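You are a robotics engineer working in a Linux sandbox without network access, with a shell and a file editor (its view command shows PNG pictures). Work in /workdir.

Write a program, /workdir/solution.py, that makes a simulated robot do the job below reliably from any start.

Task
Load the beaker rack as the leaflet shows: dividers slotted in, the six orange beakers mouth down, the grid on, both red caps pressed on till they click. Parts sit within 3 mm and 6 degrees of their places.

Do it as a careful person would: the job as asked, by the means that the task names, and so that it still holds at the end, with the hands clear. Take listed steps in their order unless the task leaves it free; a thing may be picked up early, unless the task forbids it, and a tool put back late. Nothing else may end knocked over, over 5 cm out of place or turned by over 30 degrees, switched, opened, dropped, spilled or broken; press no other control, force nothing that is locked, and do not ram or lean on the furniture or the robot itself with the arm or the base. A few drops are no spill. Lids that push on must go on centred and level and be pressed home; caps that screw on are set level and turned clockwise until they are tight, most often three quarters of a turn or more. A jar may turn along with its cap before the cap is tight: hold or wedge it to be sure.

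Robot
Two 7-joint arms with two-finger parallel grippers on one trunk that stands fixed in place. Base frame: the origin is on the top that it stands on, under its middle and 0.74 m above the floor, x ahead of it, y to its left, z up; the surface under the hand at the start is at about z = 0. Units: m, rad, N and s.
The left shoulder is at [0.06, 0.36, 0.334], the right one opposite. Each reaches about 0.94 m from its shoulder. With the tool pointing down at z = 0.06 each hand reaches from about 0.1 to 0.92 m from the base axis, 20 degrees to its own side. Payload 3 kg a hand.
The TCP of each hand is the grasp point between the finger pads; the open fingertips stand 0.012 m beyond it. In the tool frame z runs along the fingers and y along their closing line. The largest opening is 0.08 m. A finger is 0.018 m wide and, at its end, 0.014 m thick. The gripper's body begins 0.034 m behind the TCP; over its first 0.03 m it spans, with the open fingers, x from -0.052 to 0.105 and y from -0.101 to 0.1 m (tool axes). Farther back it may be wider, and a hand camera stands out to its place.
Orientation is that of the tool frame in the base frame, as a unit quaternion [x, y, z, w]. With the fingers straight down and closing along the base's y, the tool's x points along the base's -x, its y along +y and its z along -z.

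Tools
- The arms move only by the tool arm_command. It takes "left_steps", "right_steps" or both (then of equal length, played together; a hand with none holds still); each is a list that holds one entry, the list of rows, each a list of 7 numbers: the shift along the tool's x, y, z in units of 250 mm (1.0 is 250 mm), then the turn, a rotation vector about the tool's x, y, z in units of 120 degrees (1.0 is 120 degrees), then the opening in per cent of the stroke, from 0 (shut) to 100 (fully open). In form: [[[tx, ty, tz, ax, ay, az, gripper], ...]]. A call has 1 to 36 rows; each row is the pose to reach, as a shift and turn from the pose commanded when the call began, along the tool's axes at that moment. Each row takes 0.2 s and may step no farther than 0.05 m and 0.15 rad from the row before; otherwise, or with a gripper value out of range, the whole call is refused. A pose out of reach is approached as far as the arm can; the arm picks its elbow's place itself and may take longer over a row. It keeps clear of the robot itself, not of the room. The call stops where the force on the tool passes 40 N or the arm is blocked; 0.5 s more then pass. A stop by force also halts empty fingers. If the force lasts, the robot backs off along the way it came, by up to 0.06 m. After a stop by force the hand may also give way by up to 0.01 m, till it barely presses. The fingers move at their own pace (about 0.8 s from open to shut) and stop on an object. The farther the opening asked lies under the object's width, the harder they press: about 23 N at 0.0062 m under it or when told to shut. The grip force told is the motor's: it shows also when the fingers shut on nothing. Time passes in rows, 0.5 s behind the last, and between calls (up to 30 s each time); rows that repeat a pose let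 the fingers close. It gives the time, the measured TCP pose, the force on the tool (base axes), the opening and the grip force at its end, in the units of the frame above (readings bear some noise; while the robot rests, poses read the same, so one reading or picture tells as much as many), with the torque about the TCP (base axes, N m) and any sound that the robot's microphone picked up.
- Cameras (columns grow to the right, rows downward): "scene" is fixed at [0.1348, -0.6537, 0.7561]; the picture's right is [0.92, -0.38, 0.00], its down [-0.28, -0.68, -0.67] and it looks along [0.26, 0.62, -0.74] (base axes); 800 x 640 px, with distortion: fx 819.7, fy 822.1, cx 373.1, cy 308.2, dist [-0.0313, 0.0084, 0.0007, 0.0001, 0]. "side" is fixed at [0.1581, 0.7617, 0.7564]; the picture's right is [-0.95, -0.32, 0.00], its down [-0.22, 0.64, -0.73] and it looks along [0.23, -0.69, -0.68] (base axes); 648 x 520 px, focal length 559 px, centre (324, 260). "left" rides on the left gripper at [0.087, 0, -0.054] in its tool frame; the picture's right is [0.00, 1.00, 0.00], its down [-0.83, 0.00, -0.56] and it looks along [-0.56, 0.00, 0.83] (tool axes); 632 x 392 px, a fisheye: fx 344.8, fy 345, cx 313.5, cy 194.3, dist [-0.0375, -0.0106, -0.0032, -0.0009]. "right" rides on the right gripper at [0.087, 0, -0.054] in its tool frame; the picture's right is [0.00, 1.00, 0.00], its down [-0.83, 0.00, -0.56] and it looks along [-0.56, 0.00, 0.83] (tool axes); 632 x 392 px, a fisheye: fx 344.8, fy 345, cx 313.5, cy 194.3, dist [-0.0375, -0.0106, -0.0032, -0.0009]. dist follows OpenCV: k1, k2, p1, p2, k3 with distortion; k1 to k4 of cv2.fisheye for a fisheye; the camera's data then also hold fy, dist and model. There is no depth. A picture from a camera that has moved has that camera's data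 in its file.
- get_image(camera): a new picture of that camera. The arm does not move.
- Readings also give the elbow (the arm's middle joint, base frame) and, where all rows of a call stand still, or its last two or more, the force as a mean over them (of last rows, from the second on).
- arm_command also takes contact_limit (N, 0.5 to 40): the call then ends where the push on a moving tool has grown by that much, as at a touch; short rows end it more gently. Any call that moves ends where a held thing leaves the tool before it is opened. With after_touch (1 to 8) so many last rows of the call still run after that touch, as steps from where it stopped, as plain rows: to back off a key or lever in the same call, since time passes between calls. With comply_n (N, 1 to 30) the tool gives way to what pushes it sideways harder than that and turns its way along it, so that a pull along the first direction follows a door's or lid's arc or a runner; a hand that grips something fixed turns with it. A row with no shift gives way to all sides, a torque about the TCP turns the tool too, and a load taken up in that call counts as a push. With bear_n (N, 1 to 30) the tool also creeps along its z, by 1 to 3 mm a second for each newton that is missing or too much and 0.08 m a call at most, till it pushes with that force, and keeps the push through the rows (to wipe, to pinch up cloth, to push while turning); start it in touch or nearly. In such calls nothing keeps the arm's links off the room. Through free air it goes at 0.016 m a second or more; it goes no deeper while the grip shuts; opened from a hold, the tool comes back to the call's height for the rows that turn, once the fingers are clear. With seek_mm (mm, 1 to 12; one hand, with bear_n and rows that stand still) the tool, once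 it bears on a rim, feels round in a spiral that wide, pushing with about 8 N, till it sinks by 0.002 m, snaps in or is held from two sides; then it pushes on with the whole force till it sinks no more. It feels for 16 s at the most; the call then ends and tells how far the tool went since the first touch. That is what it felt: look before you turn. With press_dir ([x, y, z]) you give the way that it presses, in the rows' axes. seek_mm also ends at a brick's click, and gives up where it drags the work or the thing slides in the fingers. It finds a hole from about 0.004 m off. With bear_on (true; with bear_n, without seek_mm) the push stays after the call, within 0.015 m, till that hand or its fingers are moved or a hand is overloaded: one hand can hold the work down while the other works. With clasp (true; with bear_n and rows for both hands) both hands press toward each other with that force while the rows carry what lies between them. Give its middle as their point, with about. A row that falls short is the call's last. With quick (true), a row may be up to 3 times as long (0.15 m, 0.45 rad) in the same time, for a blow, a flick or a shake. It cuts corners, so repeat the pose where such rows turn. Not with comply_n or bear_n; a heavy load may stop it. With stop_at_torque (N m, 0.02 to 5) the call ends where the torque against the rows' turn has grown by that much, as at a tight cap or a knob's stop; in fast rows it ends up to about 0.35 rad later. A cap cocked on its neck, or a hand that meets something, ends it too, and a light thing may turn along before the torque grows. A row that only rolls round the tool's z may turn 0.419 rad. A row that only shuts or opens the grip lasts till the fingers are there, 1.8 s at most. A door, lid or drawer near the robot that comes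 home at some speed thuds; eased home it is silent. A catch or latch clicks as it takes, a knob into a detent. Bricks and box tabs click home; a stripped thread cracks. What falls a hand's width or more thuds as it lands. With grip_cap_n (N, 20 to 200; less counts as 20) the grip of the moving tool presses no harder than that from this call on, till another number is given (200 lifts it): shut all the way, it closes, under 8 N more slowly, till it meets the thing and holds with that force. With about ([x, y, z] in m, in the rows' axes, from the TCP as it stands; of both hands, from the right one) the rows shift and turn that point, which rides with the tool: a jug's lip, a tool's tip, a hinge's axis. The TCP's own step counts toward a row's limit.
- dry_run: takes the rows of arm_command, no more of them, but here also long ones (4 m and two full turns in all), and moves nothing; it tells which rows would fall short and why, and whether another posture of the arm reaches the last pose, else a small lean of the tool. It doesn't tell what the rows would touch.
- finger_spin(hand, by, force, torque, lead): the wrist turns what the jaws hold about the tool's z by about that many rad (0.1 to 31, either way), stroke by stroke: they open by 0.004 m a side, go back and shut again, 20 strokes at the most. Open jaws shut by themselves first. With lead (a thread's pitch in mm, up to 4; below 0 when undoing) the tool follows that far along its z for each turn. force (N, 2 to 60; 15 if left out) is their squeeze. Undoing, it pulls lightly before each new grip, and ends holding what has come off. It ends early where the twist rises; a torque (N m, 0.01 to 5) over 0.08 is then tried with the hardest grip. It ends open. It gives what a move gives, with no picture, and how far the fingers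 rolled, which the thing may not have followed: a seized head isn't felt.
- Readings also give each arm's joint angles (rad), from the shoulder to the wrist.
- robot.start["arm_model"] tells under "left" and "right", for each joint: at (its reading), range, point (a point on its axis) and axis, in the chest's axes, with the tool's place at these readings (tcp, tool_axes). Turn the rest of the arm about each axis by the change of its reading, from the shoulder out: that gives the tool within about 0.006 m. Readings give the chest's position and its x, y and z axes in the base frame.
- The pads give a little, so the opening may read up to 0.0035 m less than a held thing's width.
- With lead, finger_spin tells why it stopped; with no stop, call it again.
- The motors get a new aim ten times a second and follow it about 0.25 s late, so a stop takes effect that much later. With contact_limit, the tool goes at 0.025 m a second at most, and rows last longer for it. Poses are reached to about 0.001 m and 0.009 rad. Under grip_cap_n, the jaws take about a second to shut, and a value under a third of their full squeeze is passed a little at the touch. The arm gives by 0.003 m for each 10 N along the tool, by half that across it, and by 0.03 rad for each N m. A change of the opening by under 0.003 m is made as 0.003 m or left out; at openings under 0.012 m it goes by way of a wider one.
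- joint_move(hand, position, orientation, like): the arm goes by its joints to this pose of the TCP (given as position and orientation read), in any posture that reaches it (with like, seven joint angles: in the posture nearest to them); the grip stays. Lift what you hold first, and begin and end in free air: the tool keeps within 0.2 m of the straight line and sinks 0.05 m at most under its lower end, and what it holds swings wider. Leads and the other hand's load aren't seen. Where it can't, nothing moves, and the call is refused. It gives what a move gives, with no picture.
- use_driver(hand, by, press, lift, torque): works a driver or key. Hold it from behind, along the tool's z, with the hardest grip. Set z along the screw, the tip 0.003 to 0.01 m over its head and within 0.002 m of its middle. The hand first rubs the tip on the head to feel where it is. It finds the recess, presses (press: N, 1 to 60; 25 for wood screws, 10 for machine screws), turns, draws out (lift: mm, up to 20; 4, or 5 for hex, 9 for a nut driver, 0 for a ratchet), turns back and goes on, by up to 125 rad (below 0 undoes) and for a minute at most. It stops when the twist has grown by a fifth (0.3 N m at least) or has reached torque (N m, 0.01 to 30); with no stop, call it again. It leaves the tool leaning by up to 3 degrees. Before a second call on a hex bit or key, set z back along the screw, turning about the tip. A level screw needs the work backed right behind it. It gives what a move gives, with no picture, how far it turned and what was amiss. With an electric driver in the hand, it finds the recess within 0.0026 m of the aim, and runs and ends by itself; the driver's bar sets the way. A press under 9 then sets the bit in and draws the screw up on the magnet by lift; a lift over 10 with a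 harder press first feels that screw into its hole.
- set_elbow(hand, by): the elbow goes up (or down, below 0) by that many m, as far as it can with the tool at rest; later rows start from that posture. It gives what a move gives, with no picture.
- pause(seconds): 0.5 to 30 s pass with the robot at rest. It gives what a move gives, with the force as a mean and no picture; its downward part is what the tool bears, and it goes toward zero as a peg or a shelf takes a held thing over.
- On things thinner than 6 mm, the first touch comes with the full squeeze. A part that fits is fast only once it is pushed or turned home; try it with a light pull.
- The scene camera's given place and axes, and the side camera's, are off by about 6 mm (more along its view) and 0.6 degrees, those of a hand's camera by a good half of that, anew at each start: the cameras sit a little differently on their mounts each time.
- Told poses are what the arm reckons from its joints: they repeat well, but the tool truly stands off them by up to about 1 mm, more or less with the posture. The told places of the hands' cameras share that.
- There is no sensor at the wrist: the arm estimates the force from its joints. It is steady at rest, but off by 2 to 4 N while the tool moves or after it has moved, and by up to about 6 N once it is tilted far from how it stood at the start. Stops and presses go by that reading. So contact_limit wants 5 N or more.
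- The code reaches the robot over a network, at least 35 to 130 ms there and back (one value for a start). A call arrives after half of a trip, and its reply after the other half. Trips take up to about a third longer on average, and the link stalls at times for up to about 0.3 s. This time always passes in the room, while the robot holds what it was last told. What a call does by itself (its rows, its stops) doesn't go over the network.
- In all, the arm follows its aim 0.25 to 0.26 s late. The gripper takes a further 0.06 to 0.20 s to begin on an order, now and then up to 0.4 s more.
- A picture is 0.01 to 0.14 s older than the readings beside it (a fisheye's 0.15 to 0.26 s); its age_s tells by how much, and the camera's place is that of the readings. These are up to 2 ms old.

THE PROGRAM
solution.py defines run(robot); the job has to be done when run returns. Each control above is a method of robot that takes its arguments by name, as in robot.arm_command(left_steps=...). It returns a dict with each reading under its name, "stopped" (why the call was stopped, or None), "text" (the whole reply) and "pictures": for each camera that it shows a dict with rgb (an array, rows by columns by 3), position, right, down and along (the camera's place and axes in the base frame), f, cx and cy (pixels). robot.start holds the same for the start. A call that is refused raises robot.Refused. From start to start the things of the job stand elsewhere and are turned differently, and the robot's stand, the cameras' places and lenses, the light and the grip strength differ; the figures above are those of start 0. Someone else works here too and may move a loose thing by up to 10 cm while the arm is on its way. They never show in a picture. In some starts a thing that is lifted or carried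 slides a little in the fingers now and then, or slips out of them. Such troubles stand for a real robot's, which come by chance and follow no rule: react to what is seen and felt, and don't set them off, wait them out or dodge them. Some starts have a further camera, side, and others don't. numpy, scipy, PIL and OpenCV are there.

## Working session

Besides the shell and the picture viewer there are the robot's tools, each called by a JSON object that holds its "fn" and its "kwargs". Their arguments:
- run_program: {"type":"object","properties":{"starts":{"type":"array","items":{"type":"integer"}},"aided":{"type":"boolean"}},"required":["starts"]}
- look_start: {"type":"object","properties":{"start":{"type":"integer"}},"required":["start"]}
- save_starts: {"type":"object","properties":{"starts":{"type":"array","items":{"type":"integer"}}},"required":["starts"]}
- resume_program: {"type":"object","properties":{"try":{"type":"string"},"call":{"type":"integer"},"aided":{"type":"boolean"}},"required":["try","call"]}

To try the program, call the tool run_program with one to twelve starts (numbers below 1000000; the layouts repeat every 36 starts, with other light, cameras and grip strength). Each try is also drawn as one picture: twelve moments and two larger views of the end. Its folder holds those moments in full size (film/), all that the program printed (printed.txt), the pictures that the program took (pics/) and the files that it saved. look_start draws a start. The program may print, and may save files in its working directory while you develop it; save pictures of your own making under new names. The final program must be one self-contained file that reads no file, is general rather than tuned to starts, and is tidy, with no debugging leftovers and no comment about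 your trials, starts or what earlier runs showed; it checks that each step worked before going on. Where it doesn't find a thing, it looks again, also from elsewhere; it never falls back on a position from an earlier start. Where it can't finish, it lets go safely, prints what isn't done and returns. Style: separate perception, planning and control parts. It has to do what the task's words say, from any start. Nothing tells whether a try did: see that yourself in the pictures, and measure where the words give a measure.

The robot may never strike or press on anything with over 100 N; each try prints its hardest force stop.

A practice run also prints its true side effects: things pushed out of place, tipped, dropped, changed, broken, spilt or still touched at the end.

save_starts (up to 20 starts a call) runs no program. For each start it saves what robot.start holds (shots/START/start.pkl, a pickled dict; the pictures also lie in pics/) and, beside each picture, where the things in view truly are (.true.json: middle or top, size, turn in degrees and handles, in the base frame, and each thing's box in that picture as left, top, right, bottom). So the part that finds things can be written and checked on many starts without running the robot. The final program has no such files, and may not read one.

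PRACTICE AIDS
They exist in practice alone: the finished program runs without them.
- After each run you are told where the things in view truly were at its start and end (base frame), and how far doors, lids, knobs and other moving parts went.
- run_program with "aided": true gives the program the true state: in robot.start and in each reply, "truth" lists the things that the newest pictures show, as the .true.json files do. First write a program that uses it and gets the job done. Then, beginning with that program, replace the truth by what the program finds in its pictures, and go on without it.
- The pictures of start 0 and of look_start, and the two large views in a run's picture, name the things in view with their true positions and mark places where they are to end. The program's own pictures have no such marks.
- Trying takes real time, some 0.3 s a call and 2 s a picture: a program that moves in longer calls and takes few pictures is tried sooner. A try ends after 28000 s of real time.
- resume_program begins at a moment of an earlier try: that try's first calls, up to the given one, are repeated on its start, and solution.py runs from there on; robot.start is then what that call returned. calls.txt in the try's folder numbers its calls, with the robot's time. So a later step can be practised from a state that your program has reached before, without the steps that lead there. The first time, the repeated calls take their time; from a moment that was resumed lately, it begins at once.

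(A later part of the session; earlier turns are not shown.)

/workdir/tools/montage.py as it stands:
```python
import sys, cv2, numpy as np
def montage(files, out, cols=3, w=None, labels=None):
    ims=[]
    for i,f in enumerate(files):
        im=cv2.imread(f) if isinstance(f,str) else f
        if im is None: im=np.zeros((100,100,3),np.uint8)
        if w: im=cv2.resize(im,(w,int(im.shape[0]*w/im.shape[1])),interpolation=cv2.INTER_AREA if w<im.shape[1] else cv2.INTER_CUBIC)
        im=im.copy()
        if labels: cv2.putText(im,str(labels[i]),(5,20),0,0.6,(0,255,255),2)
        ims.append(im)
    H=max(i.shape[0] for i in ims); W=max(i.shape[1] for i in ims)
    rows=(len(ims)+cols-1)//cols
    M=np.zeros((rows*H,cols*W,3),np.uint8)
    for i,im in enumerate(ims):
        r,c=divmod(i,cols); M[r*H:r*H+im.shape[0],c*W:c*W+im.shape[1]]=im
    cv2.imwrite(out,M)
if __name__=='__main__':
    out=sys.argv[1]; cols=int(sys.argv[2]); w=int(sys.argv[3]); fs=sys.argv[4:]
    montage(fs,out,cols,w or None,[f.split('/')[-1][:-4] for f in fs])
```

View /workdir/tmp/m0.png

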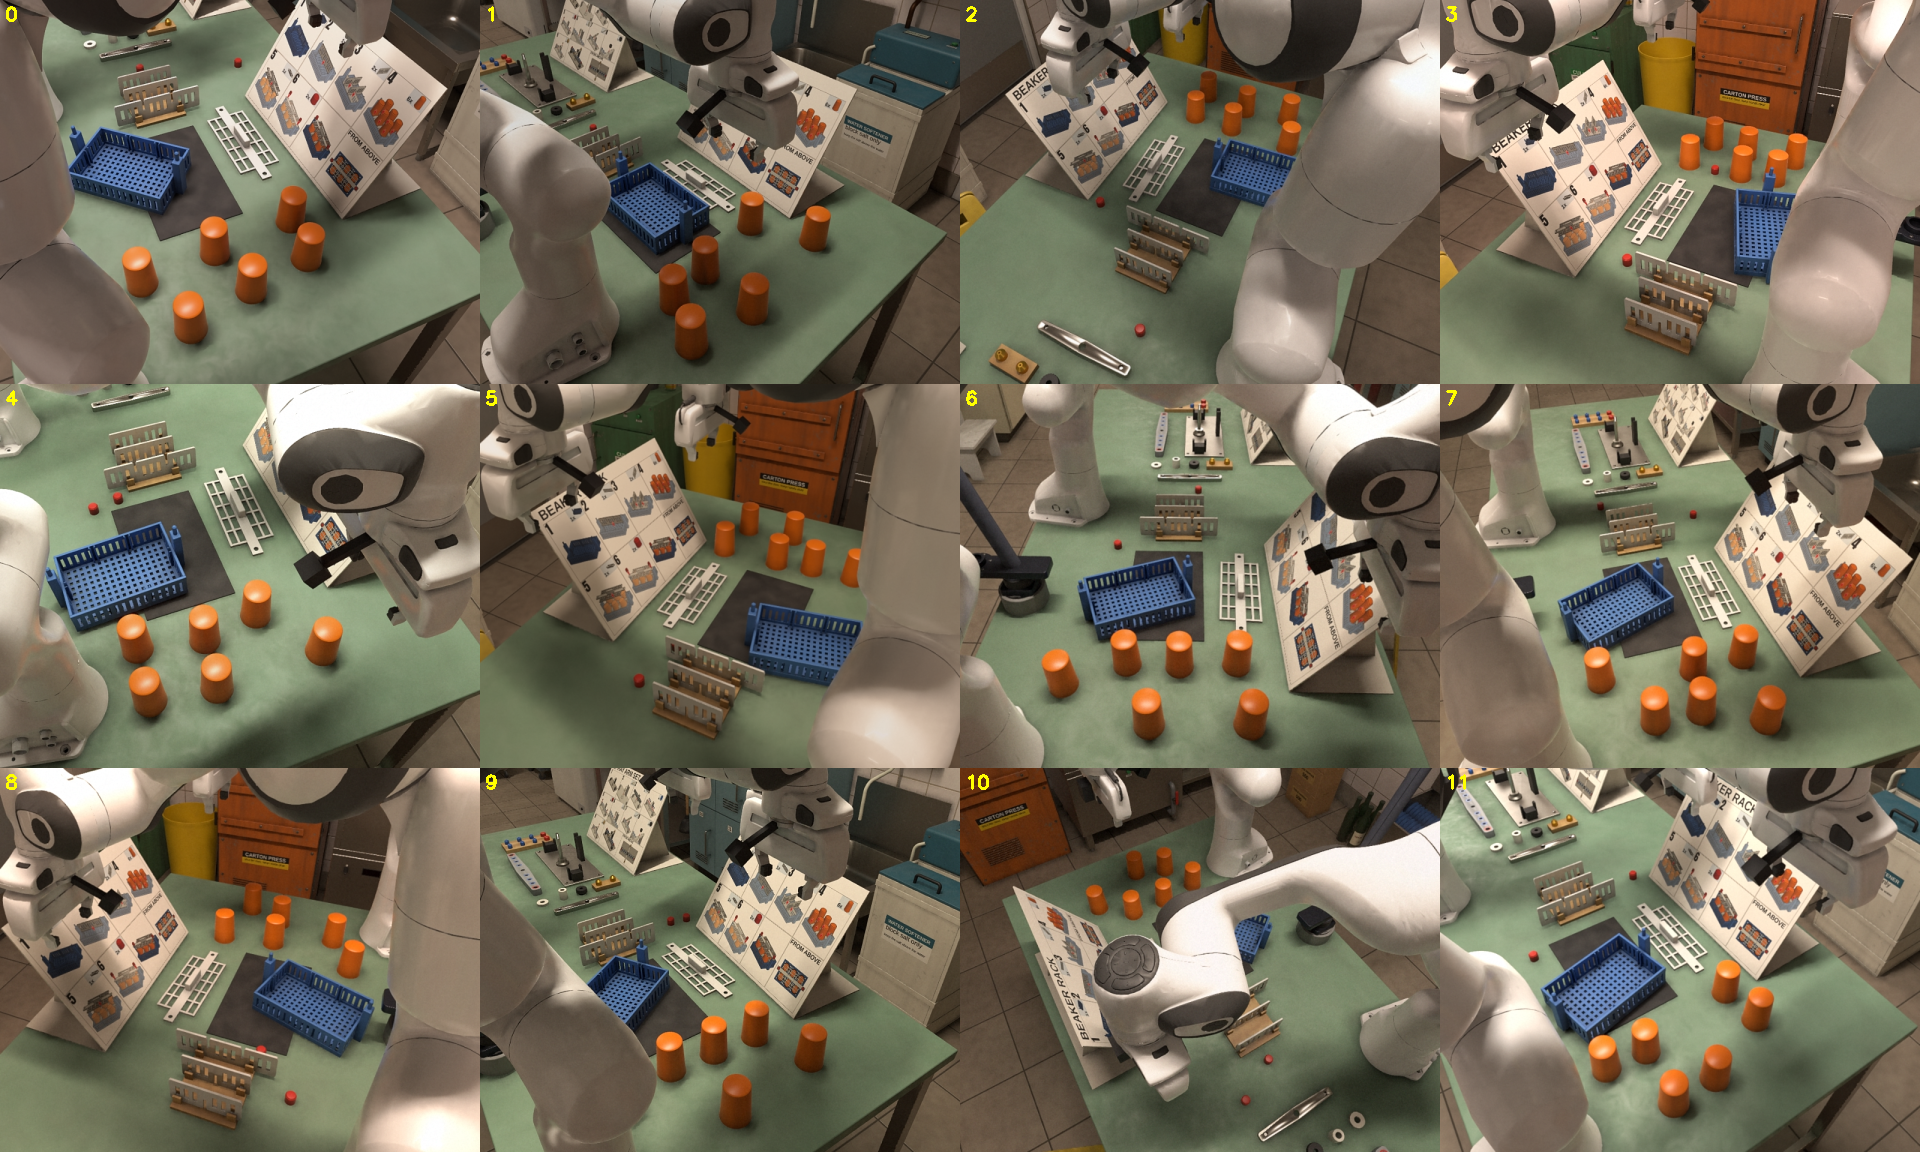

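```bash
cd /workdir; python3 - <<'E'
import json,glob,pickle
for s in [6,8,9,15,23,27,35]:
    seen={}
    for f in glob.glob(f'shots/{s}/pics/*.true.json'):
        d=json.load(open(f))
        for t in d['things']:
            seen[(t['name'],tuple(t['centre']))]={k:v for k,v in t.items() if k not in('box','name')}
        ex={k:v for k,v in d.items() if k not in('things','time_s')}
        if ex: print(ex)
    print('---',s)
    for k in sorted(seen): print(k[0],*seen[k].values())
for s in range(36):
    d=pickle.load(open(f'shots/{s}/start.pkl','rb'))
    print(s,d['left_position'],d['right_position'],d['chest position'],d['arm_model']['left']['point'][0],d['arm_model']['right']['point'][0],[(c,p['rgb'].shape[:2],p['f']) for c,p in d['pictures'].items()], 'truth' in d)
E
```

```text
--- 6
beaker rack leaflet [0.648, -0.013, 0.133] [0.42, 0.193, 0.265] -90.0 0 [0.0, 0.265]
hold-down grid [0.48, 0.035, 0.014] [0.25, 0.091, 0.028] -93.0 0 [0.0, 0.028]
long divider [0.335, 0.228, 0.036] [0.199, 0.004, 0.056] 0.0 0 [0.008, 0.064]
orange beaker [0.133, -0.215, 0.04] [0.056, 0.056, 0.08] 2.0 180 [0.0, 0.08]
orange beaker [0.247, -0.168, 0.04] [0.056, 0.056, 0.08] 3.0 180 [0.0, 0.08]
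orange beaker [0.299, -0.29, 0.04] [0.056, 0.056, 0.08] -28.0 180 [0.0, 0.08]
orange beaker [0.348, -0.169, 0.04] [0.056, 0.056, 0.08] -2.0 180 [0.0, 0.08]
orange beaker [0.458, -0.164, 0.04] [0.056, 0.056, 0.08] -30.0 180 [0.0, 0.08]
orange beaker [0.473, -0.287, 0.04] [0.056, 0.056, 0.08] 11.0 180 [0.0, 0.08]
red locking cap [0.181, 0.185, 0.01] [0.02, 0.02, 0.02] 24.0 0 [0.0, 0.02]
red locking cap [0.386, 0.446, 0.01] [0.02, 0.02, 0.02] -124.0 0 [0.0, 0.02]
short divider [0.335, 0.28, 0.036] [0.131, 0.004, 0.056] 0.0 0 [0.008, 0.064]
short divider [0.335, 0.332, 0.036] [0.131, 0.004, 0.056] 0.0 0 [0.008, 0.064]
small blue beaker rack [0.255, -0.011, 0.057] [0.242, 0.142, 0.108] -160.0 0 [0.003, 0.111]
--- 8
beaker rack leaflet [0.662, 0.025, 0.133] [0.42, 0.193, 0.265] -90.0 0 [0.0, 0.265]
hold-down grid [0.478, -0.005, 0.014] [0.25, 0.091, 0.028] -93.0 0 [0.0, 0.028]
long divider [0.335, 0.178, 0.036] [0.199, 0.004, 0.056] 0.0 0 [0.008, 0.064]
orange beaker [0.142, -0.18, 0.04] [0.056, 0.056, 0.08] -29.0 180 [0.0, 0.08]
orange beaker [0.195, -0.284, 0.04] [0.056, 0.056, 0.08] -14.0 180 [0.0, 0.08]
orange beaker [0.342, -0.223, 0.04] [0.056, 0.056, 0.08] -8.0 180 [0.0, 0.08]
orange beaker [0.347, -0.319, 0.04] [0.056, 0.056, 0.08] -26.0 180 [0.0, 0.08]
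orange beaker [0.439, -0.357, 0.04] [0.056, 0.056, 0.08] 34.0 180 [0.0, 0.08]
orange beaker [0.471, -0.203, 0.04] [0.056, 0.056, 0.08] -18.0 180 [0.0, 0.08]
red locking cap [0.199, 0.212, 0.01] [0.02, 0.02, 0.02] -42.0 0 [0.0, 0.02]
red locking cap [0.276, 0.134, 0.01] [0.02, 0.02, 0.02] -97.0 0 [0.0, 0.02]
short divider [0.335, 0.23, 0.036] [0.131, 0.004, 0.056] 0.0 0 [0.008, 0.064]
short divider [0.335, 0.282, 0.036] [0.131, 0.004, 0.056] 0.0 0 [0.008, 0.064]
small blue beaker rack [0.204, -0.011, 0.057] [0.242, 0.142, 0.108] 162.0 1 [0.0, 0.113]
--- 9
beaker rack leaflet [0.649, -0.032, 0.133] [0.42, 0.193, 0.265] -93.0 0 [0.0, 0.265]
hold-down grid [0.466, 0.023, 0.014] [0.25, 0.091, 0.028] -88.0 0 [0.0, 0.028]
knurled brass nozzle [0.479, 0.545, 0.02] [0.019, 0.019, 0.025] 0.0 0 [0.007, 0.032]
long divider [0.335, 0.178, 0.036] [0.199, 0.004, 0.056] 0.0 0 [0.008, 0.064]
orange beaker [0.154, -0.244, 0.04] [0.056, 0.056, 0.08] -11.0 180 [0.0, 0.08]
orange beaker [0.26, -0.211, 0.04] [0.056, 0.056, 0.08] 6.0 180 [0.0, 0.08]
orange beaker [0.304, -0.355, 0.04] [0.056, 0.056, 0.08] -5.0 180 [0.0, 0.08]
orange beaker [0.35, -0.22, 0.04] [0.056, 0.056, 0.08] -28.0 180 [0.0, 0.08]
orange beaker [0.444, -0.229, 0.04] [0.056, 0.056, 0.08] 14.0 180 [0.0, 0.08]
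orange beaker [0.492, -0.336, 0.04] [0.056, 0.056, 0.08] -26.0 180 [0.0, 0.08]
red locking cap [0.515, 0.238, 0.01] [0.02, 0.02, 0.02] 3.0 0 [0.0, 0.02]
red locking cap [0.561, 0.23, 0.01] [0.02, 0.02, 0.02] 62.0 0 [0.0, 0.02]
short divider [0.335, 0.23, 0.036] [0.131, 0.004, 0.056] 0.0 0 [0.008, 0.064]
short divider [0.335, 0.282, 0.036] [0.131, 0.004, 0.056] 0.0 0 [0.008, 0.064]
small blue beaker rack [0.25, 0.001, 0.057] [0.242, 0.142, 0.108] 33.0 0 [0.003, 0.111]
steel rinse arm [0.36, 0.465, 0.007] [0.2, 0.027, 0.014] 0.0 0 [0.0, 0.014]
--- 15
beaker rack leaflet [0.636, -0.014, 0.133] [0.42, 0.193, 0.265] -89.0 0 [0.0, 0.265]
hold-down grid [0.474, 0.053, 0.014] [0.25, 0.091, 0.028] -91.0 0 [0.0, 0.028]
knurled brass nozzle [0.479, 0.595, 0.02] [0.019, 0.019, 0.025] 0.0 0 [0.007, 0.032]
long divider [0.335, 0.228, 0.036] [0.199, 0.004, 0.056] 0.0 0 [0.008, 0.064]
orange beaker [0.2, -0.293, 0.04] [0.056, 0.056, 0.08] -29.0 180 [0.0, 0.08]
orange beaker [0.209, -0.186, 0.04] [0.056, 0.056, 0.08] -14.0 180 [0.0, 0.08]
orange beaker [0.314, -0.312, 0.04] [0.056, 0.056, 0.08] -12.0 180 [0.0, 0.08]
orange beaker [0.32, -0.181, 0.04] [0.056, 0.056, 0.08] -7.0 180 [0.0, 0.08]
orange beaker [0.402, -0.268, 0.04] [0.056, 0.056, 0.08] 32.0 180 [0.0, 0.08]
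orange beaker [0.416, -0.181, 0.04] [0.056, 0.056, 0.08] 10.0 180 [0.0, 0.08]
red locking cap [0.49, 0.25, 0.01] [0.02, 0.02, 0.02] -56.0 0 [0.0, 0.02]
red locking cap [0.608, 0.294, 0.01] [0.02, 0.02, 0.02] 132.0 0 [0.0, 0.02]
short divider [0.335, 0.28, 0.036] [0.131, 0.004, 0.056] 0.0 0 [0.008, 0.064]
short divider [0.335, 0.332, 0.036] [0.131, 0.004, 0.056] 0.0 0 [0.008, 0.064]
small blue beaker rack [0.272, 0.008, 0.057] [0.242, 0.142, 0.108] 124.0 0 [0.003, 0.111]
--- 23
beaker rack leaflet [0.649, -0.239, 0.133] [0.42, 0.193, 0.265] -90.0 0 [0.0, 0.265]
hold-down grid [0.477, -0.105, 0.014] [0.25, 0.091, 0.028] -92.0 0 [0.0, 0.028]
long divider [0.335, 0.078, 0.036] [0.199, 0.004, 0.056] 0.0 0 [0.008, 0.064]
orange beaker [0.177, -0.194, 0.04] [0.056, 0.056, 0.08] -8.0 180 [0.0, 0.08]
orange beaker [0.253, -0.344, 0.04] [0.056, 0.056, 0.08] -13.0 180 [0.0, 0.08]
orange beaker [0.283, -0.437, 0.04] [0.056, 0.056, 0.08] -21.0 180 [0.0, 0.08]
orange beaker [0.363, -0.321, 0.04] [0.056, 0.056, 0.08] 6.0 180 [0.0, 0.08]
orange beaker [0.459, -0.386, 0.04] [0.056, 0.056, 0.08] -31.0 180 [0.0, 0.08]
orange beaker [0.462, -0.293, 0.04] [0.056, 0.056, 0.08] 16.0 180 [0.0, 0.08]
red locking cap [0.476, 0.195, 0.01] [0.02, 0.02, 0.02] -151.0 0 [0.0, 0.02]
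red locking cap [0.539, 0.097, 0.01] [0.02, 0.02, 0.02] -128.0 0 [0.0, 0.02]
short divider [0.335, 0.13, 0.036] [0.131, 0.004, 0.056] 0.0 0 [0.008, 0.064]
short divider [0.335, 0.182, 0.036] [0.131, 0.004, 0.056] 0.0 0 [0.008, 0.064]
small blue beaker rack [0.319, -0.119, 0.057] [0.242, 0.142, 0.108] -90.0 0 [0.003, 0.111]
--- 27
beaker rack leaflet [0.66, -0.041, 0.133] [0.42, 0.193, 0.265] -89.0 0 [0.0, 0.265]
hold-down grid [0.482, 0.033, 0.014] [0.25, 0.091, 0.028] -88.0 0 [0.0, 0.028]
knurled brass nozzle [0.479, 0.545, 0.02] [0.019, 0.019, 0.025] 0.0 0 [0.007, 0.032]
long divider [0.335, 0.178, 0.036] [0.199, 0.004, 0.056] 0.0 0 [0.008, 0.064]
orange beaker [0.175, -0.241, 0.04] [0.056, 0.056, 0.08] -27.0 180 [0.0, 0.08]
orange beaker [0.265, -0.248, 0.04] [0.056, 0.056, 0.08] 22.0 180 [0.0, 0.08]
orange beaker [0.352, -0.216, 0.04] [0.056, 0.056, 0.08] 7.0 180 [0.0, 0.08]
orange beaker [0.36, -0.341, 0.04] [0.056, 0.056, 0.08] 7.0 180 [0.0, 0.08]
orange beaker [0.479, -0.174, 0.04] [0.056, 0.056, 0.08] -29.0 180 [0.0, 0.08]
orange beaker [0.504, -0.331, 0.04] [0.056, 0.056, 0.08] -8.0 180 [0.0, 0.08]
red locking cap [0.35, 0.362, 0.01] [0.02, 0.02, 0.02] -176.0 0 [0.0, 0.02]
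red locking cap [0.529, 0.238, 0.01] [0.02, 0.02, 0.02] 97.0 0 [0.0, 0.02]
short divider [0.335, 0.23, 0.036] [0.131, 0.004, 0.056] 0.0 0 [0.008, 0.064]
short divider [0.335, 0.282, 0.036] [0.131, 0.004, 0.056] 0.0 0 [0.008, 0.064]
small blue beaker rack [0.228, -0.017, 0.057] [0.242, 0.142, 0.108] -127.0 0 [0.003, 0.111]
steel rinse arm [0.36, 0.465, 0.007] [0.2, 0.027, 0.014] 0.0 0 [0.0, 0.014]
--- 35
beaker rack leaflet [0.648, -0.101, 0.133] [0.42, 0.193, 0.265] -92.0 0 [0.0, 0.265]
hold-down grid [0.475, -0.02, 0.014] [0.25, 0.091, 0.028] -90.0 0 [0.0, 0.028]
knurled brass nozzle [0.479, 0.545, 0.02] [0.019, 0.019, 0.025] 0.0 0 [0.007, 0.032]
long divider [0.335, 0.178, 0.036] [0.199, 0.004, 0.056] 0.0 0 [0.008, 0.064]
orange beaker [0.132, -0.229, 0.04] [0.056, 0.056, 0.08] -23.0 180 [0.0, 0.08]
orange beaker [0.266, -0.212, 0.04] [0.056, 0.056, 0.08] 3.0 180 [0.0, 0.08]
orange beaker [0.332, -0.342, 0.04] [0.056, 0.056, 0.08] -27.0 180 [0.0, 0.08]
orange beaker [0.349, -0.216, 0.04] [0.056, 0.056, 0.08] -4.0 180 [0.0, 0.08]
orange beaker [0.466, -0.326, 0.04] [0.056, 0.056, 0.08] -29.0 180 [0.0, 0.08]
orange beaker [0.486, -0.215, 0.04] [0.056, 0.056, 0.08] 30.0 180 [0.0, 0.08]
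red locking cap [0.233, 0.288, 0.01] [0.02, 0.02, 0.02] -3.0 0 [0.0, 0.02]
red locking cap [0.45, 0.302, 0.01] [0.02, 0.02, 0.02] -73.0 0 [0.0, 0.02]
short divider [0.335, 0.23, 0.036] [0.131, 0.004, 0.056] 0.0 0 [0.008, 0.064]
short divider [0.335, 0.282, 0.036] [0.131, 0.004, 0.056] 0.0 0 [0.008, 0.064]
small blue beaker rack [0.2, -0.004, 0.056] [0.242, 0.142, 0.108] 56.0 1 [0.0, 0.113]
0 [0.5304, 0.4259, 0.3361] [0.5548, -0.0749, 0.3375] [-0.0001, -0.0, 0.3339] [0.06, 0.36, 0.0] [0.06, -0.36, 0.0] [('scene', (640, 800), 819.7), ('right', (392, 632), 344.8), ('left', (392, 632), 344.8), ('side', (520, 648), 558.7)] False
1 [0.4837, -0.0354, 0.3415] [0.3629, -0.4211, 0.2727] [-0.0001, -0.0001, 0.3341] [0.06, 0.36, 0.0] [0.06, -0.36, 0.0] [('scene', (640, 800), 727.9), ('right', (392, 632), 344.8), ('left', (392, 632), 344.8), ('side', (520, 648), 540.6)] False
2 [0.5011, 0.1161, 0.3196] [0.4926, -0.2557, 0.2567] [-0.0001, 0.0, 0.334] [0.06, 0.36, 0.0] [0.06, -0.36, 0.0] [('scene', (640, 800), 708.3), ('right', (392, 632), 344.8), ('left', (392, 632), 344.8), ('side', (520, 648), 621.9)] False
3 [0.5177, 0.3322, 0.3187] [0.5161, -0.1744, 0.3409] [0.0, -0.0001, 0.334] [0.06, 0.36, 0.0] [0.06, -0.36, 0.0] [('scene', (640, 800), 760.0), ('right', (392, 632), 344.8), ('left', (392, 632), 344.8), ('side', (520, 648), 684.4)] False
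4 [0.5547, -0.076, 0.2829] [0.4783, -0.4922, 0.3157] [-0.0001, 0.0001, 0.3341] [0.06, 0.36, 0.0] [0.06, -0.36, 0.0] [('scene', (640, 800), 874.7), ('right', (392, 632), 344.8), ('left', (392, 632), 344.8), ('side', (520, 648), 614.3)] False
5 [0.6142, 0.2171, 0.3078] [0.5388, -0.194, 0.2814] [0.0, -0.0002, 0.3337] [0.06, 0.36, 0.0] [0.06, -0.36, 0.0] [('scene', (640, 800), 737.1), ('right', (392, 632), 344.8), ('left', (392, 632), 344.8), ('side', (520, 648), 645.3)] False
6 [0.6265, 0.2151, 0.3437] [0.6181, -0.2486, 0.2822] [0.0, 0.0001, 0.3341] [0.06, 0.36, 0.0] [0.06, -0.36, 0.0] [('scene', (640, 800), 709.3), ('right', (392, 632), 344.8), ('left', (392, 632), 344.8), ('side', (520, 648), 570.4)] False
7 [0.6723, 0.1754, 0.2917] [0.5324, -0.211, 0.3379] [-0.0, 0.0, 0.334] [0.06, 0.36, 0.0] [0.06, -0.36, 0.0] [('scene', (640, 800), 715.1), ('right', (392, 632), 344.8), ('left', (392, 632), 344.8), ('side', (520, 648), 540.9)] False
8 [0.6178, 0.1826, 0.261] [0.5074, -0.2436, 0.3495] [-0.0001, 0.0001, 0.3342] [0.06, 0.36, 0.0] [0.06, -0.36, 0.0] [('scene', (640, 800), 696.0), ('right', (392, 632), 344.8), ('left', (392, 632), 344.8), ('side', (520, 648), 643.2)] False
9 [0.571, 0.2448, 0.3236] [0.4631, -0.2479, 0.357] [-0.0, 0.0001, 0.3341] [0.06, 0.36, 0.0] [0.06, -0.36, 0.0] [('scene', (640, 800), 771.1), ('right', (392, 632), 344.8), ('left', (392, 632), 344.8), ('side', (520, 648), 586.4)] False
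10 [0.5943, 0.1526, 0.2845] [0.4269, -0.3621, 0.3471] [-0.0001, 0.0, 0.3339] [0.06, 0.36, 0.0] [0.06, -0.36, 0.0] [('scene', (640, 800), 620.9), ('right', (392, 632), 344.8), ('left', (392, 632), 344.8), ('side', (520, 648), 714.3)] False
11 [0.584, 0.0662, 0.2576] [0.4991, -0.3527, 0.3533] [-0.0002, -0.0002, 0.3339] [0.06, 0.36, 0.0] [0.06, -0.36, 0.0] [('scene', (640, 800), 757.6), ('right', (392, 632), 344.8), ('left', (392, 632), 344.8), ('side', (520, 648), 605.5)] False
12 [0.4791, 0.0766, 0.3584] [0.4389, -0.3596, 0.3049] [-0.0, 0.0, 0.334] [0.06, 0.36, 0.0] [0.06, -0.36, 0.0] [('scene', (640, 800), 730.3), ('right', (392, 632), 344.8), ('left', (392, 632), 344.8), ('side', (520, 648), 654.3)] False
13 [0.6075, 0.1919, 0.2845] [0.5275, -0.2602, 0.2844] [0.0001, 0.0001, 0.334] [0.06, 0.36, 0.0] [0.06, -0.36, 0.0] [('scene', (640, 800), 835.1), ('right', (392, 632), 344.8), ('left', (392, 632), 344.8), ('side', (520, 648), 610.9)] False
14 [0.5772, 0.2185, 0.3552] [0.4843, -0.2006, 0.2942] [0.0001, 0.0, 0.334] [0.06, 0.36, 0.0] [0.06, -0.36, 0.0] [('scene', (640, 800), 635.5), ('right', (392, 632), 344.8), ('left', (392, 632), 344.8), ('side', (520, 648), 593.3)] False
15 [0.6111, 0.2579, 0.2774] [0.6627, -0.2109, 0.2716] [-0.0001, -0.0, 0.3339] [0.06, 0.36, 0.0] [0.06, -0.36, 0.0] [('scene', (640, 800), 764.1), ('right', (392, 632), 344.8), ('left', (392, 632), 344.8), ('side', (520, 648), 714.3)] False
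16 [0.6226, -0.0868, 0.2883] [0.4565, -0.5013, 0.3119] [0.0, 0.0001, 0.3341] [0.06, 0.36, 0.0] [0.06, -0.36, 0.0] [('scene', (640, 800), 659.8), ('right', (392, 632), 344.8), ('left', (392, 632), 344.8), ('side', (520, 648), 617.8)] False
17 [0.5001, 0.2678, 0.3621] [0.5845, -0.2004, 0.3318] [0.0001, -0.0, 0.3339] [0.06, 0.36, 0.0] [0.06, -0.36, 0.0] [('scene', (640, 800), 839.1), ('right', (392, 632), 344.8), ('left', (392, 632), 344.8), ('side', (520, 648), 558.7)] False
18 [0.5951, 0.1627, 0.2582] [0.4996, -0.2272, 0.3447] [-0.0001, -0.0002, 0.3341] [0.06, 0.36, 0.0] [0.06, -0.36, 0.0] [('scene', (640, 800), 772.1), ('right', (392, 632), 344.8), ('left', (392, 632), 344.8), ('side', (520, 648), 714.3)] False
19 [0.5042, 0.2423, 0.264] [0.6371, -0.2155, 0.3413] [-0.0001, 0.0001, 0.3339] [0.06, 0.36, 0.0] [0.06, -0.36, 0.0] [('scene', (640, 800), 835.9), ('right', (392, 632), 344.8), ('left', (392, 632), 344.8), ('side', (520, 648), 588.9)] False
20 [0.5212, 0.2866, 0.305] [0.5238, -0.2268, 0.3561] [-0.0, 0.0, 0.3339] [0.06, 0.36, 0.0] [0.06, -0.36, 0.0] [('scene', (640, 800), 760.6), ('right', (392, 632), 344.8), ('left', (392, 632), 344.8), ('side', (520, 648), 585.0)] False
21 [0.5985, 0.2145, 0.349] [0.4629, -0.3138, 0.3296] [-0.0001, -0.0001, 0.3341] [0.06, 0.36, 0.0] [0.06, -0.36, 0.0] [('scene', (640, 800), 783.4), ('right', (392, 632), 344.8), ('left', (392, 632), 344.8), ('side', (520, 648), 616.2)] False
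22 [0.4926, 0.3636, 0.268] [0.5558, -0.0641, 0.3286] [0.0, -0.0001, 0.3341] [0.06, 0.36, 0.0] [0.06, -0.36, 0.0] [('scene', (640, 800), 836.6), ('right', (392, 632), 344.8), ('left', (392, 632), 344.8), ('side', (520, 648), 595.2)] False
23 [0.6753, 0.0223, 0.2736] [0.5569, -0.3732, 0.3565] [0.0, -0.0, 0.3341] [0.06, 0.36, 0.0] [0.06, -0.36, 0.0] [('scene', (640, 800), 747.8), ('right', (392, 632), 344.8), ('left', (392, 632), 344.8), ('side', (520, 648), 643.8)] False
24 [0.4857, 0.2348, 0.2852] [0.5083, -0.2927, 0.3532] [0.0, 0.0001, 0.334] [0.06, 0.36, 0.0] [0.06, -0.36, 0.0] [('scene', (640, 800), 747.9), ('right', (392, 632), 344.8), ('left', (392, 632), 344.8), ('side', (520, 648), 624.9)] False
25 [0.5526, 0.3165, 0.3184] [0.6343, -0.2673, 0.273] [0.0, -0.0001, 0.334] [0.06, 0.36, 0.0] [0.06, -0.36, 0.0] [('scene', (640, 800), 804.8), ('right', (392, 632), 344.8), ('left', (392, 632), 344.8), ('side', (520, 648), 668.4)] False
26 [0.5234, 0.2651, 0.2709] [0.5994, -0.2668, 0.2559] [0.0, 0.0001, 0.334] [0.06, 0.36, 0.0] [0.06, -0.36, 0.0] [('scene', (640, 800), 739.3), ('right', (392, 632), 344.8), ('left', (392, 632), 344.8), ('side', (520, 648), 714.3)] False
27 [0.5003, 0.2359, 0.3452] [0.6039, -0.1973, 0.3065] [0.0001, 0.0002, 0.334] [0.06, 0.36, 0.0] [0.06, -0.36, 0.0] [('scene', (640, 800), 645.7), ('right', (392, 632), 344.8), ('left', (392, 632), 344.8), ('side', (520, 648), 548.5)] False
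28 [0.5369, 0.2797, 0.3362] [0.508, -0.1668, 0.3236] [-0.0, 0.0001, 0.3341] [0.06, 0.36, 0.0] [0.06, -0.36, 0.0] [('scene', (640, 800), 857.9), ('right', (392, 632), 344.8), ('left', (392, 632), 344.8), ('side', (520, 648), 680.2)] False
29 [0.4923, 0.2981, 0.2586] [0.5588, -0.1974, 0.2742] [0.0, 0.0002, 0.3339] [0.06, 0.36, 0.0] [0.06, -0.36, 0.0] [('scene', (640, 800), 718.8), ('right', (392, 632), 344.8), ('left', (392, 632), 344.8), ('side', (520, 648), 597.0)] False
30 [0.6134, 0.2012, 0.2685] [0.5049, -0.3074, 0.2574] [0.0, -0.0001, 0.3339] [0.06, 0.36, 0.0] [0.06, -0.36, 0.0] [('scene', (640, 800), 715.4), ('right', (392, 632), 344.8), ('left', (392, 632), 344.8), ('side', (520, 648), 714.3)] False
31 [0.5281, 0.2344, 0.3543] [0.5992, -0.2753, 0.3513] [-0.0001, 0.0, 0.3341] [0.06, 0.36, 0.0] [0.06, -0.36, 0.0] [('scene', (640, 800), 831.0), ('right', (392, 632), 344.8), ('left', (392, 632), 344.8), ('side', (520, 648), 626.8)] False
32 [0.5833, -0.1122, 0.2873] [0.4327, -0.5385, 0.3644] [0.0001, -0.0001, 0.3342] [0.06, 0.36, 0.0] [0.06, -0.36, 0.0] [('scene', (640, 800), 685.3), ('right', (392, 632), 344.8), ('left', (392, 632), 344.8), ('side', (520, 648), 660.3)] False
33 [0.5481, 0.2192, 0.274] [0.4893, -0.2346, 0.2877] [0.0001, 0.0002, 0.334] [0.06, 0.36, 0.0] [0.06, -0.36, 0.0] [('scene', (640, 800), 786.8), ('right', (392, 632), 344.8), ('left', (392, 632), 344.8), ('side', (520, 648), 667.8)] False
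34 [0.569, -0.0515, 0.3609] [0.412, -0.5396, 0.365] [0.0002, -0.0001, 0.3339] [0.06, 0.36, 0.0] [0.06, -0.36, 0.0] [('scene', (640, 800), 741.4), ('right', (392, 632), 344.8), ('left', (392, 632), 344.8), ('side', (520, 648), 559.3)] False
35 [0.5967, 0.2475, 0.327] [0.5292, -0.2331, 0.3178] [0.0002, -0.0001, 0.3342] [0.06, 0.36, 0.0] [0.06, -0.36, 0.0] [('scene', (640, 800), 874.7), ('right', (392, 632), 344.8), ('left', (392, 632), 344.8), ('side', (520, 648), 713.6)] False
```

```bash
cd /workdir; python3 -c "
import sys; sys.path.insert(0,'tools')
from montage import montage
montage([f'shots/{i}/pics/000_scene.png' for i in range(12,24)],'tmp/m1.png',4,480,list(range(12,24)))
montage([f'shots/{i}/pics/000_scene.png' for i in range(24,36)],'tmp/m2.png',4,480,list(range(24,36)))
"
```

```text
(no output)
```

View /workdir/tmp/m1.png

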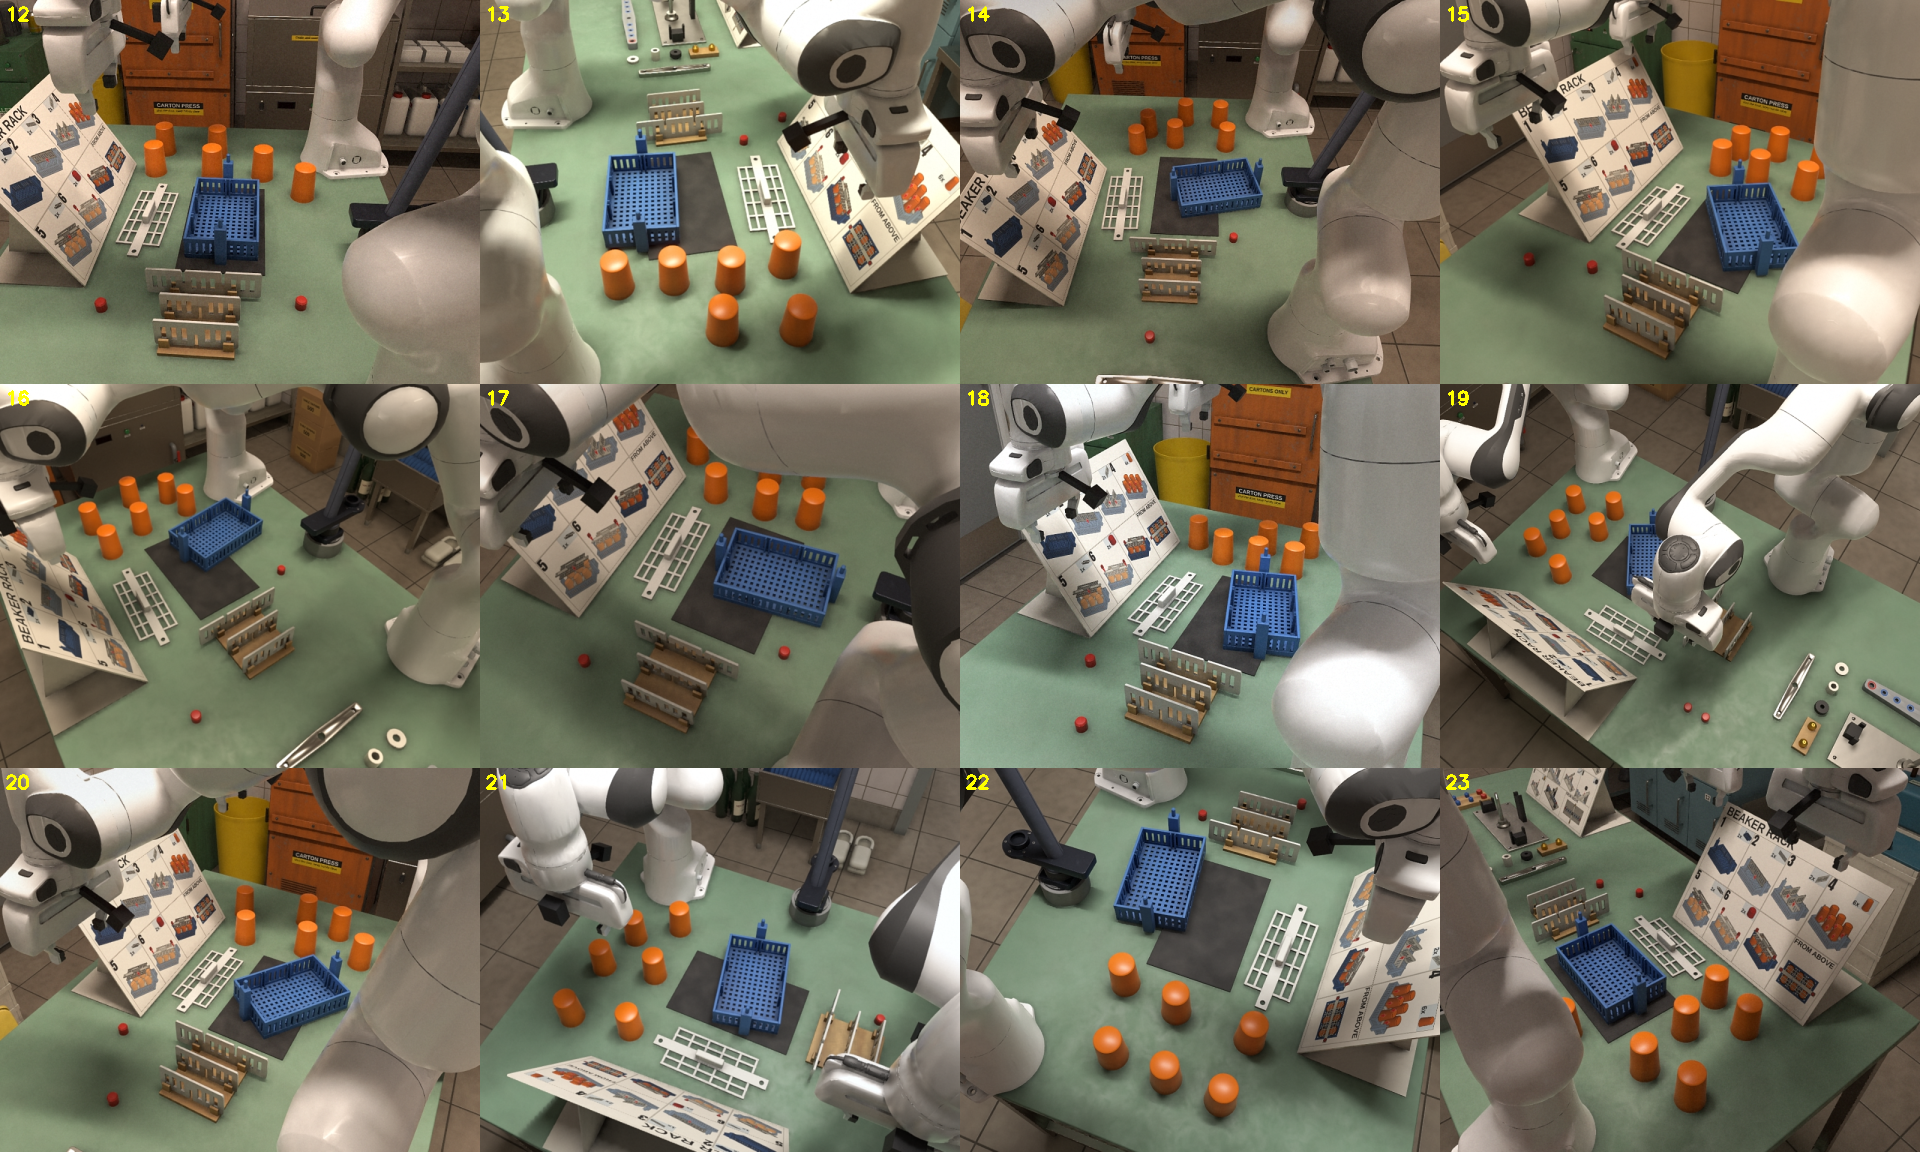

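```bash
cd /workdir; cat > tools/xlib.py <<'E'
import numpy as np, cv2, json, pickle, math
from scipy.spatial.transform import Rotation as Rot
CAM_P=np.array([0.087,0,-0.054])
def down(yaw=0.0, pitch=0.0):
    return Rot.from_euler('z',yaw,degrees=True).as_matrix()@Rot.from_euler('y',pitch,degrees=True).as_matrix()@np.diag([-1.,1,-1])
class X:
    def __init__(s,robot):
        s.r=robot; s.last=robot.start; s.n=0; s.log=[]
        s.grip={h:min(100,s.last[h+'_width']/0.08*100) if s.last[h+'_finger_force']<5 else 0 for h in('left','right')}
    def pose(s,h):
        return np.array(s.last[h+'_position'],float),Rot.from_quat(s.last[h+'_orientation']).as_matrix()
    def move(s,h,p=None,R=None,grip=None,step=0.045,astep=0.14,hold=0,verbose=False,**kw):
        p0,R0=s.pose(h)
        p=p0 if p is None else np.array(p,float); R=R0 if R is None else R
        if grip is not None: s.grip[h]=grip
        d=R0.T@(p-p0); rv=Rot.from_matrix(R0.T@R).as_rotvec()
        n=max(1,math.ceil(np.linalg.norm(d)/step),math.ceil(np.linalg.norm(rv)/astep))
        rows=[[*(d*k/n/0.25),*(rv*k/n/(2*np.pi/3)),s.grip[h]] for k in range(1,n+1)]
        rows+=[rows[-1]]*hold
        rows=[[float(x) for x in r] for r in rows]
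        s.last=s.r.arm_command(**{h+'_steps':[rows]},**kw)
        q,Q=s.pose(h)
        print(h,'to',np.round(p,4),'err mm',np.round((q-p)*1e3,1),'rot',np.round(np.degrees(Rot.from_matrix(Q@R.T).as_rotvec()),2),'stop',s.last['stopped'],'F',s.last[h+'_ft_force'],'w',s.last[h+'_width'],s.last[h+'_finger_force'],'q',s.last[h+'_joint angles'],'t',s.last['time'],list(s.last.get('pictures',{})))
        if verbose: print(s.last['text'])
        return s.last
    def cam_to(s,h,c,R,**kw):
        return s.move(h,np.array(c)-R@CAM_P,R,**kw)
    def snap(s,cam,name):
        r=s.r.get_image(camera=cam); s.last=r if 'left_position' in r else s.last
        pickle.dump({k:v for k,v in r.items()},open(f'x_{name}.pkl','wb'))
        return r
E
cat tools/xlib.py > solution.py; cat >> solution.py <<'E'
def run(robot):
    x=X(robot)
    print(robot.start.get('truth'))
    p,R=x.pose('right'); x.move('right',[p[0],p[1],0.40],verbose=True)
    p,R=x.pose('left'); x.move('left',[p[0],p[1],0.40])
    x.move('left',[0.40,0.40,0.40])
    x.move('right',[0.45,-0.1,0.40])
    for i,y in enumerate([-0.11,0.09]):
        x.cam_to('right',[0.45,y,0.30],down(0,-10)); r=x.snap('right',f'leaf{i}')
    print(r['text'],list(r))
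    x.cam_to('right',[0.20,-0.01,0.33],down(0,20)); x.snap('right','rack0')
    x.cam_to('right',[0.20,-0.01,0.23],down(20,20)); x.snap('right','rack1')
    x.move('right',[0.25,-0.01,0.25],down(20,0))
    x.move('right',[0.25,-0.01,0.17],down(20,0)); x.snap('right','rack2')
    x.move('right',[0.25,-0.01,0.17],down(110,0)); x.snap('right','rack3')
    x.move('right',[0.25,-0.01,0.07],down(110,0)); x.snap('right','rack4')
    x.move('right',[0.25,-0.01,0.2],down(110,0))
    x.move('right',[0.48,0.035,0.2],down(0,0)); x.snap('right','grid0')
    x.move('right',[0.47,0.035,0.08],down(0,0)); x.snap('right','grid1')
    x.move('right',[0.45,0.035,0.3],down(0,0))
    x.move('right',[0.40,-0.2,0.3],down(0,0)); x.snap('right','beak0')
    x.move('right',[0.348,-0.169,0.14],down(0,0)); x.snap('right','beak1')
    x.move('right',[0.35,-0.35,0.35],down(0,0))
    x.move('left',[0.335,0.28,0.25],down(0,0)); x.snap('left','div0')
    x.move('left',[0.335,0.25,0.12],down(0,0)); x.snap('left','div1')
    x.move('left',[0.335,0.30,0.12],down(-90,0)); x.snap('left','div2')
    x.move('left',[0.335,0.36,0.08],down(-90,0)); x.snap('left','div3')
    x.move('left',[0.335,0.30,0.2],down(0,0))
    x.move('left',[0.335,0.23,0.15],down(80,0)); x.snap('left','div4')
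    x.move('left',[0.335,0.20,0.08],down(90,0)); x.snap('left','div5')
    x.move('left',[0.335,0.23,0.2],down(80,0))
    x.move('left',[0.386,0.446,0.2],down(0,0))
    x.move('left',[0.386,0.446,0.05],down(0,0)); x.snap('left','cap0')
    x.snap('scene','scene')
    x.move('left',[0.386,0.446,0.3],down(0,0))
E
```

```text
(no output)
```

{"fn": "run_program", "kwargs": {"starts": [6], "aided": true}}

```text
start 6: the program ran to its end; ended at 62 s after 49 calls; force stops 0; side effects: none; picture: runs/004_start6/film.png
truly, at the start (base frame, m): small blue beaker rack middle [0.255, -0.011, 0.057], turned -160.0 degrees; long divider middle [0.335, 0.228, 0.036], turned 0.0 degrees; short divider middle [0.335, 0.28, 0.036], turned 0.0 degrees; short divider middle [0.335, 0.332, 0.036], turned 0.0 degrees; orange beaker middle [0.247, -0.168, 0.04], turned 3.0 degrees; orange beaker middle [0.133, -0.215, 0.04], turned 2.0 degrees; orange beaker middle [0.348, -0.169, 0.04], turned -2.0 degrees; orange beaker middle [0.299, -0.29, 0.04], turned -28.0 degrees; orange beaker middle [0.458, -0.164, 0.04], turned -30.0 degrees; orange beaker middle [0.473, -0.287, 0.04], turned 11.0 degrees; hold-down grid middle [0.48, 0.035, 0.014], turned -93.0 degrees; red locking cap middle [0.386, 0.446, 0.01], turned -124.0 degrees; red locking cap middle [0.181, 0.185, 0.01], turned 24.0 degrees; beaker rack leaflet middle [0.648, -0.013, 0.133], turned -90.0 degrees
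truly, at the end (base frame, m): small blue beaker rack middle [0.255, -0.011, 0.057], turned -160.0 degrees; long divider middle [0.335, 0.228, 0.036], turned 0.0 degrees; short divider middle [0.335, 0.28, 0.036], turned 0.0 degrees; short divider middle [0.335, 0.332, 0.036], turned 0.0 degrees; orange beaker middle [0.247, -0.168, 0.04], turned 3.0 degrees; orange beaker middle [0.133, -0.215, 0.04], turned 2.0 degrees; orange beaker middle [0.348, -0.169, 0.04], turned -2.0 degrees; orange beaker middle [0.299, -0.29, 0.04], turned -28.0 degrees; orange beaker middle [0.458, -0.164, 0.04], turned -30.0 degrees; orange beaker middle [0.473, -0.287, 0.04], turned 11.0 degrees; hold-down grid middle [0.48, 0.035, 0.014], turned -93.0 degrees; red locking cap middle [0.386, 0.446, 0.01], turned -124.0 degrees; red locking cap middle [0.181, 0.185, 0.01], turned 24.0 degrees; steel rinse arm middle [0.36, 0.515, 0.007], turned 0.0 degrees; knurled brass nozzle middle [0.431, 0.595, 0.02], turned 0.0 degrees; black thumb nut middle [0.373, 0.595, 0.009], turned 0.0 degrees
rr mm [-0.8 -0.2  0.4] rot [ 0.23  0.23 -0.11] stop None F [1.4, 0.1, -1.0] w 0.08 0.1 q [0.291, -0.501, 0.143, 2.653, 0.087, 0.99, 0.372] t 33.1 []
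right to [ 0.348 -0.169  0.14 ] err mm [ 0.2 -0.3  0.2] rot [-0.34  0.   -0.34] stop None F [0.5, -1.2, 0.8] w 0.08 0.1 q [0.337, -0.201, 0.281, 2.896, 0.117, 0.443, 0.511] t 34.6 []
right to [ 0.35 -0.35  0.35] err mm [ 1.1 -0.1  0.5] rot [ 0.23 -0.11  0.46] stop None F [1.5, -0.3, -1.4] w 0.08 0.1 q [0.138, -0.869, -0.091, 2.761, -0.07, 1.246, 0.091] t 36.7 []
left to [0.335 0.28  0.25 ] err mm [-0.8  0.1 -0.2] rot [ 0.23 -0.11  0.11] stop None F [-0.2, 0.1, -1.4] w 0.08 0.1 q [0.176, -0.771, 0.127, 2.974, 0.105, 0.937, 0.206] t 38.3 []
left to [0.335 0.25  0.12 ] err mm [ 0.3 -0.4  0.5] rot [0.11 0.11 0.  ] stop None F [-1.6, 0.0, -0.5] w 0.08 0.0 q [-0.134, -0.295, 0.675, 3.028, 0.496, 0.391, 0.056] t 39.9 []
left to [0.335 0.3   0.12 ] err mm [-0.3 -0.6 -0.6] rot [-0.41 -0.08 -0.  ] stop None F [-0.3, -1.2, -1.2] w 0.08 0.0 q [-0.578, -0.464, 1.089, 3.032, 0.93, 0.525, -1.965] t 43.8 []
left to [0.335 0.36  0.08 ] err mm [-0.1  0.1  0.2] rot [ 0.16  0.   -0.32] stop None F [-0.6, -0.7, -0.5] w 0.08 0.1 q [-1.061, -0.199, 1.353, 3.032, 0.908, 0.246, -2.183] t 44.9 []
left to [0.335 0.3   0.2  ] err mm [-0.1  0.7  0. ] rot [-0.11 -0.11  0.34] stop None F [-0.5, 0.3, -0.6] w 0.08 0.1 q [-0.653, -1.072, 1.068, 2.974, 1.0, 1.157, -0.489] t 48.0 []
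left to [0.335 0.23  0.15 ] err mm [ 0.2 -0.3 -0.4] rot [-0.07  0.09  0.02] stop None F [-0.7, 0.0, -1.0] w 0.08 0.0 q [-0.674, -1.194, 1.415, 2.899, 1.326, 1.244, 0.977] t 50.7 []
left to [0.335 0.2   0.08 ] err mm [-0.4  0.4  1. ] rot [ 0.32  0.16 -0.32] stop None F [-0.4, 0.5, -1.0] w 0.08 0.1 q [-0.77, -1.091, 1.712, 2.829, 1.538, 1.073, 1.154] t 51.9 []
left to [0.335 0.23  0.2  ] err mm [-1.   0.3 -0.8] rot [-0.59 -0.19  0.34] stop None F [0.0, -0.9, -0.3] w 0.08 0.1 q [-0.595, -1.182, 1.199, 2.897, 1.131, 1.279, 1.042] t 53.3 []
left to [0.386 0.446 0.2  ] err mm [1.  0.7 1.2] rot [ 0.11  0.34 -0.34] stop None F [-0.6, -0.9, -0.8] w 0.08 0.0 q [-1.094, -0.642, 0.949, 2.841, 0.702, 0.85, -0.768] t 56.1 []
left to [0.386 0.446 0.05 ] err mm [1.4 0.2 0.4] rot [ 0.34 -0.34  0.  ] stop None F [-1.4, -0.5, -0.2] w 0.08 0.0 q [-2.512, -0.253, 2.484, 2.817, 0.911, 0.19, -0.915] t 58.8 []
left to [0.386 0.446 0.3  ] err mm [ 0.1  0.  -0.4] rot [ 0.11 -0.11  0.  ] stop None F [-1.3, -1.2, -0.5] w 0.08 0.1 q [-1.211, -0.981, 0.873, 2.704, 0.724, 1.286, -0.867] t 61.9 []
```

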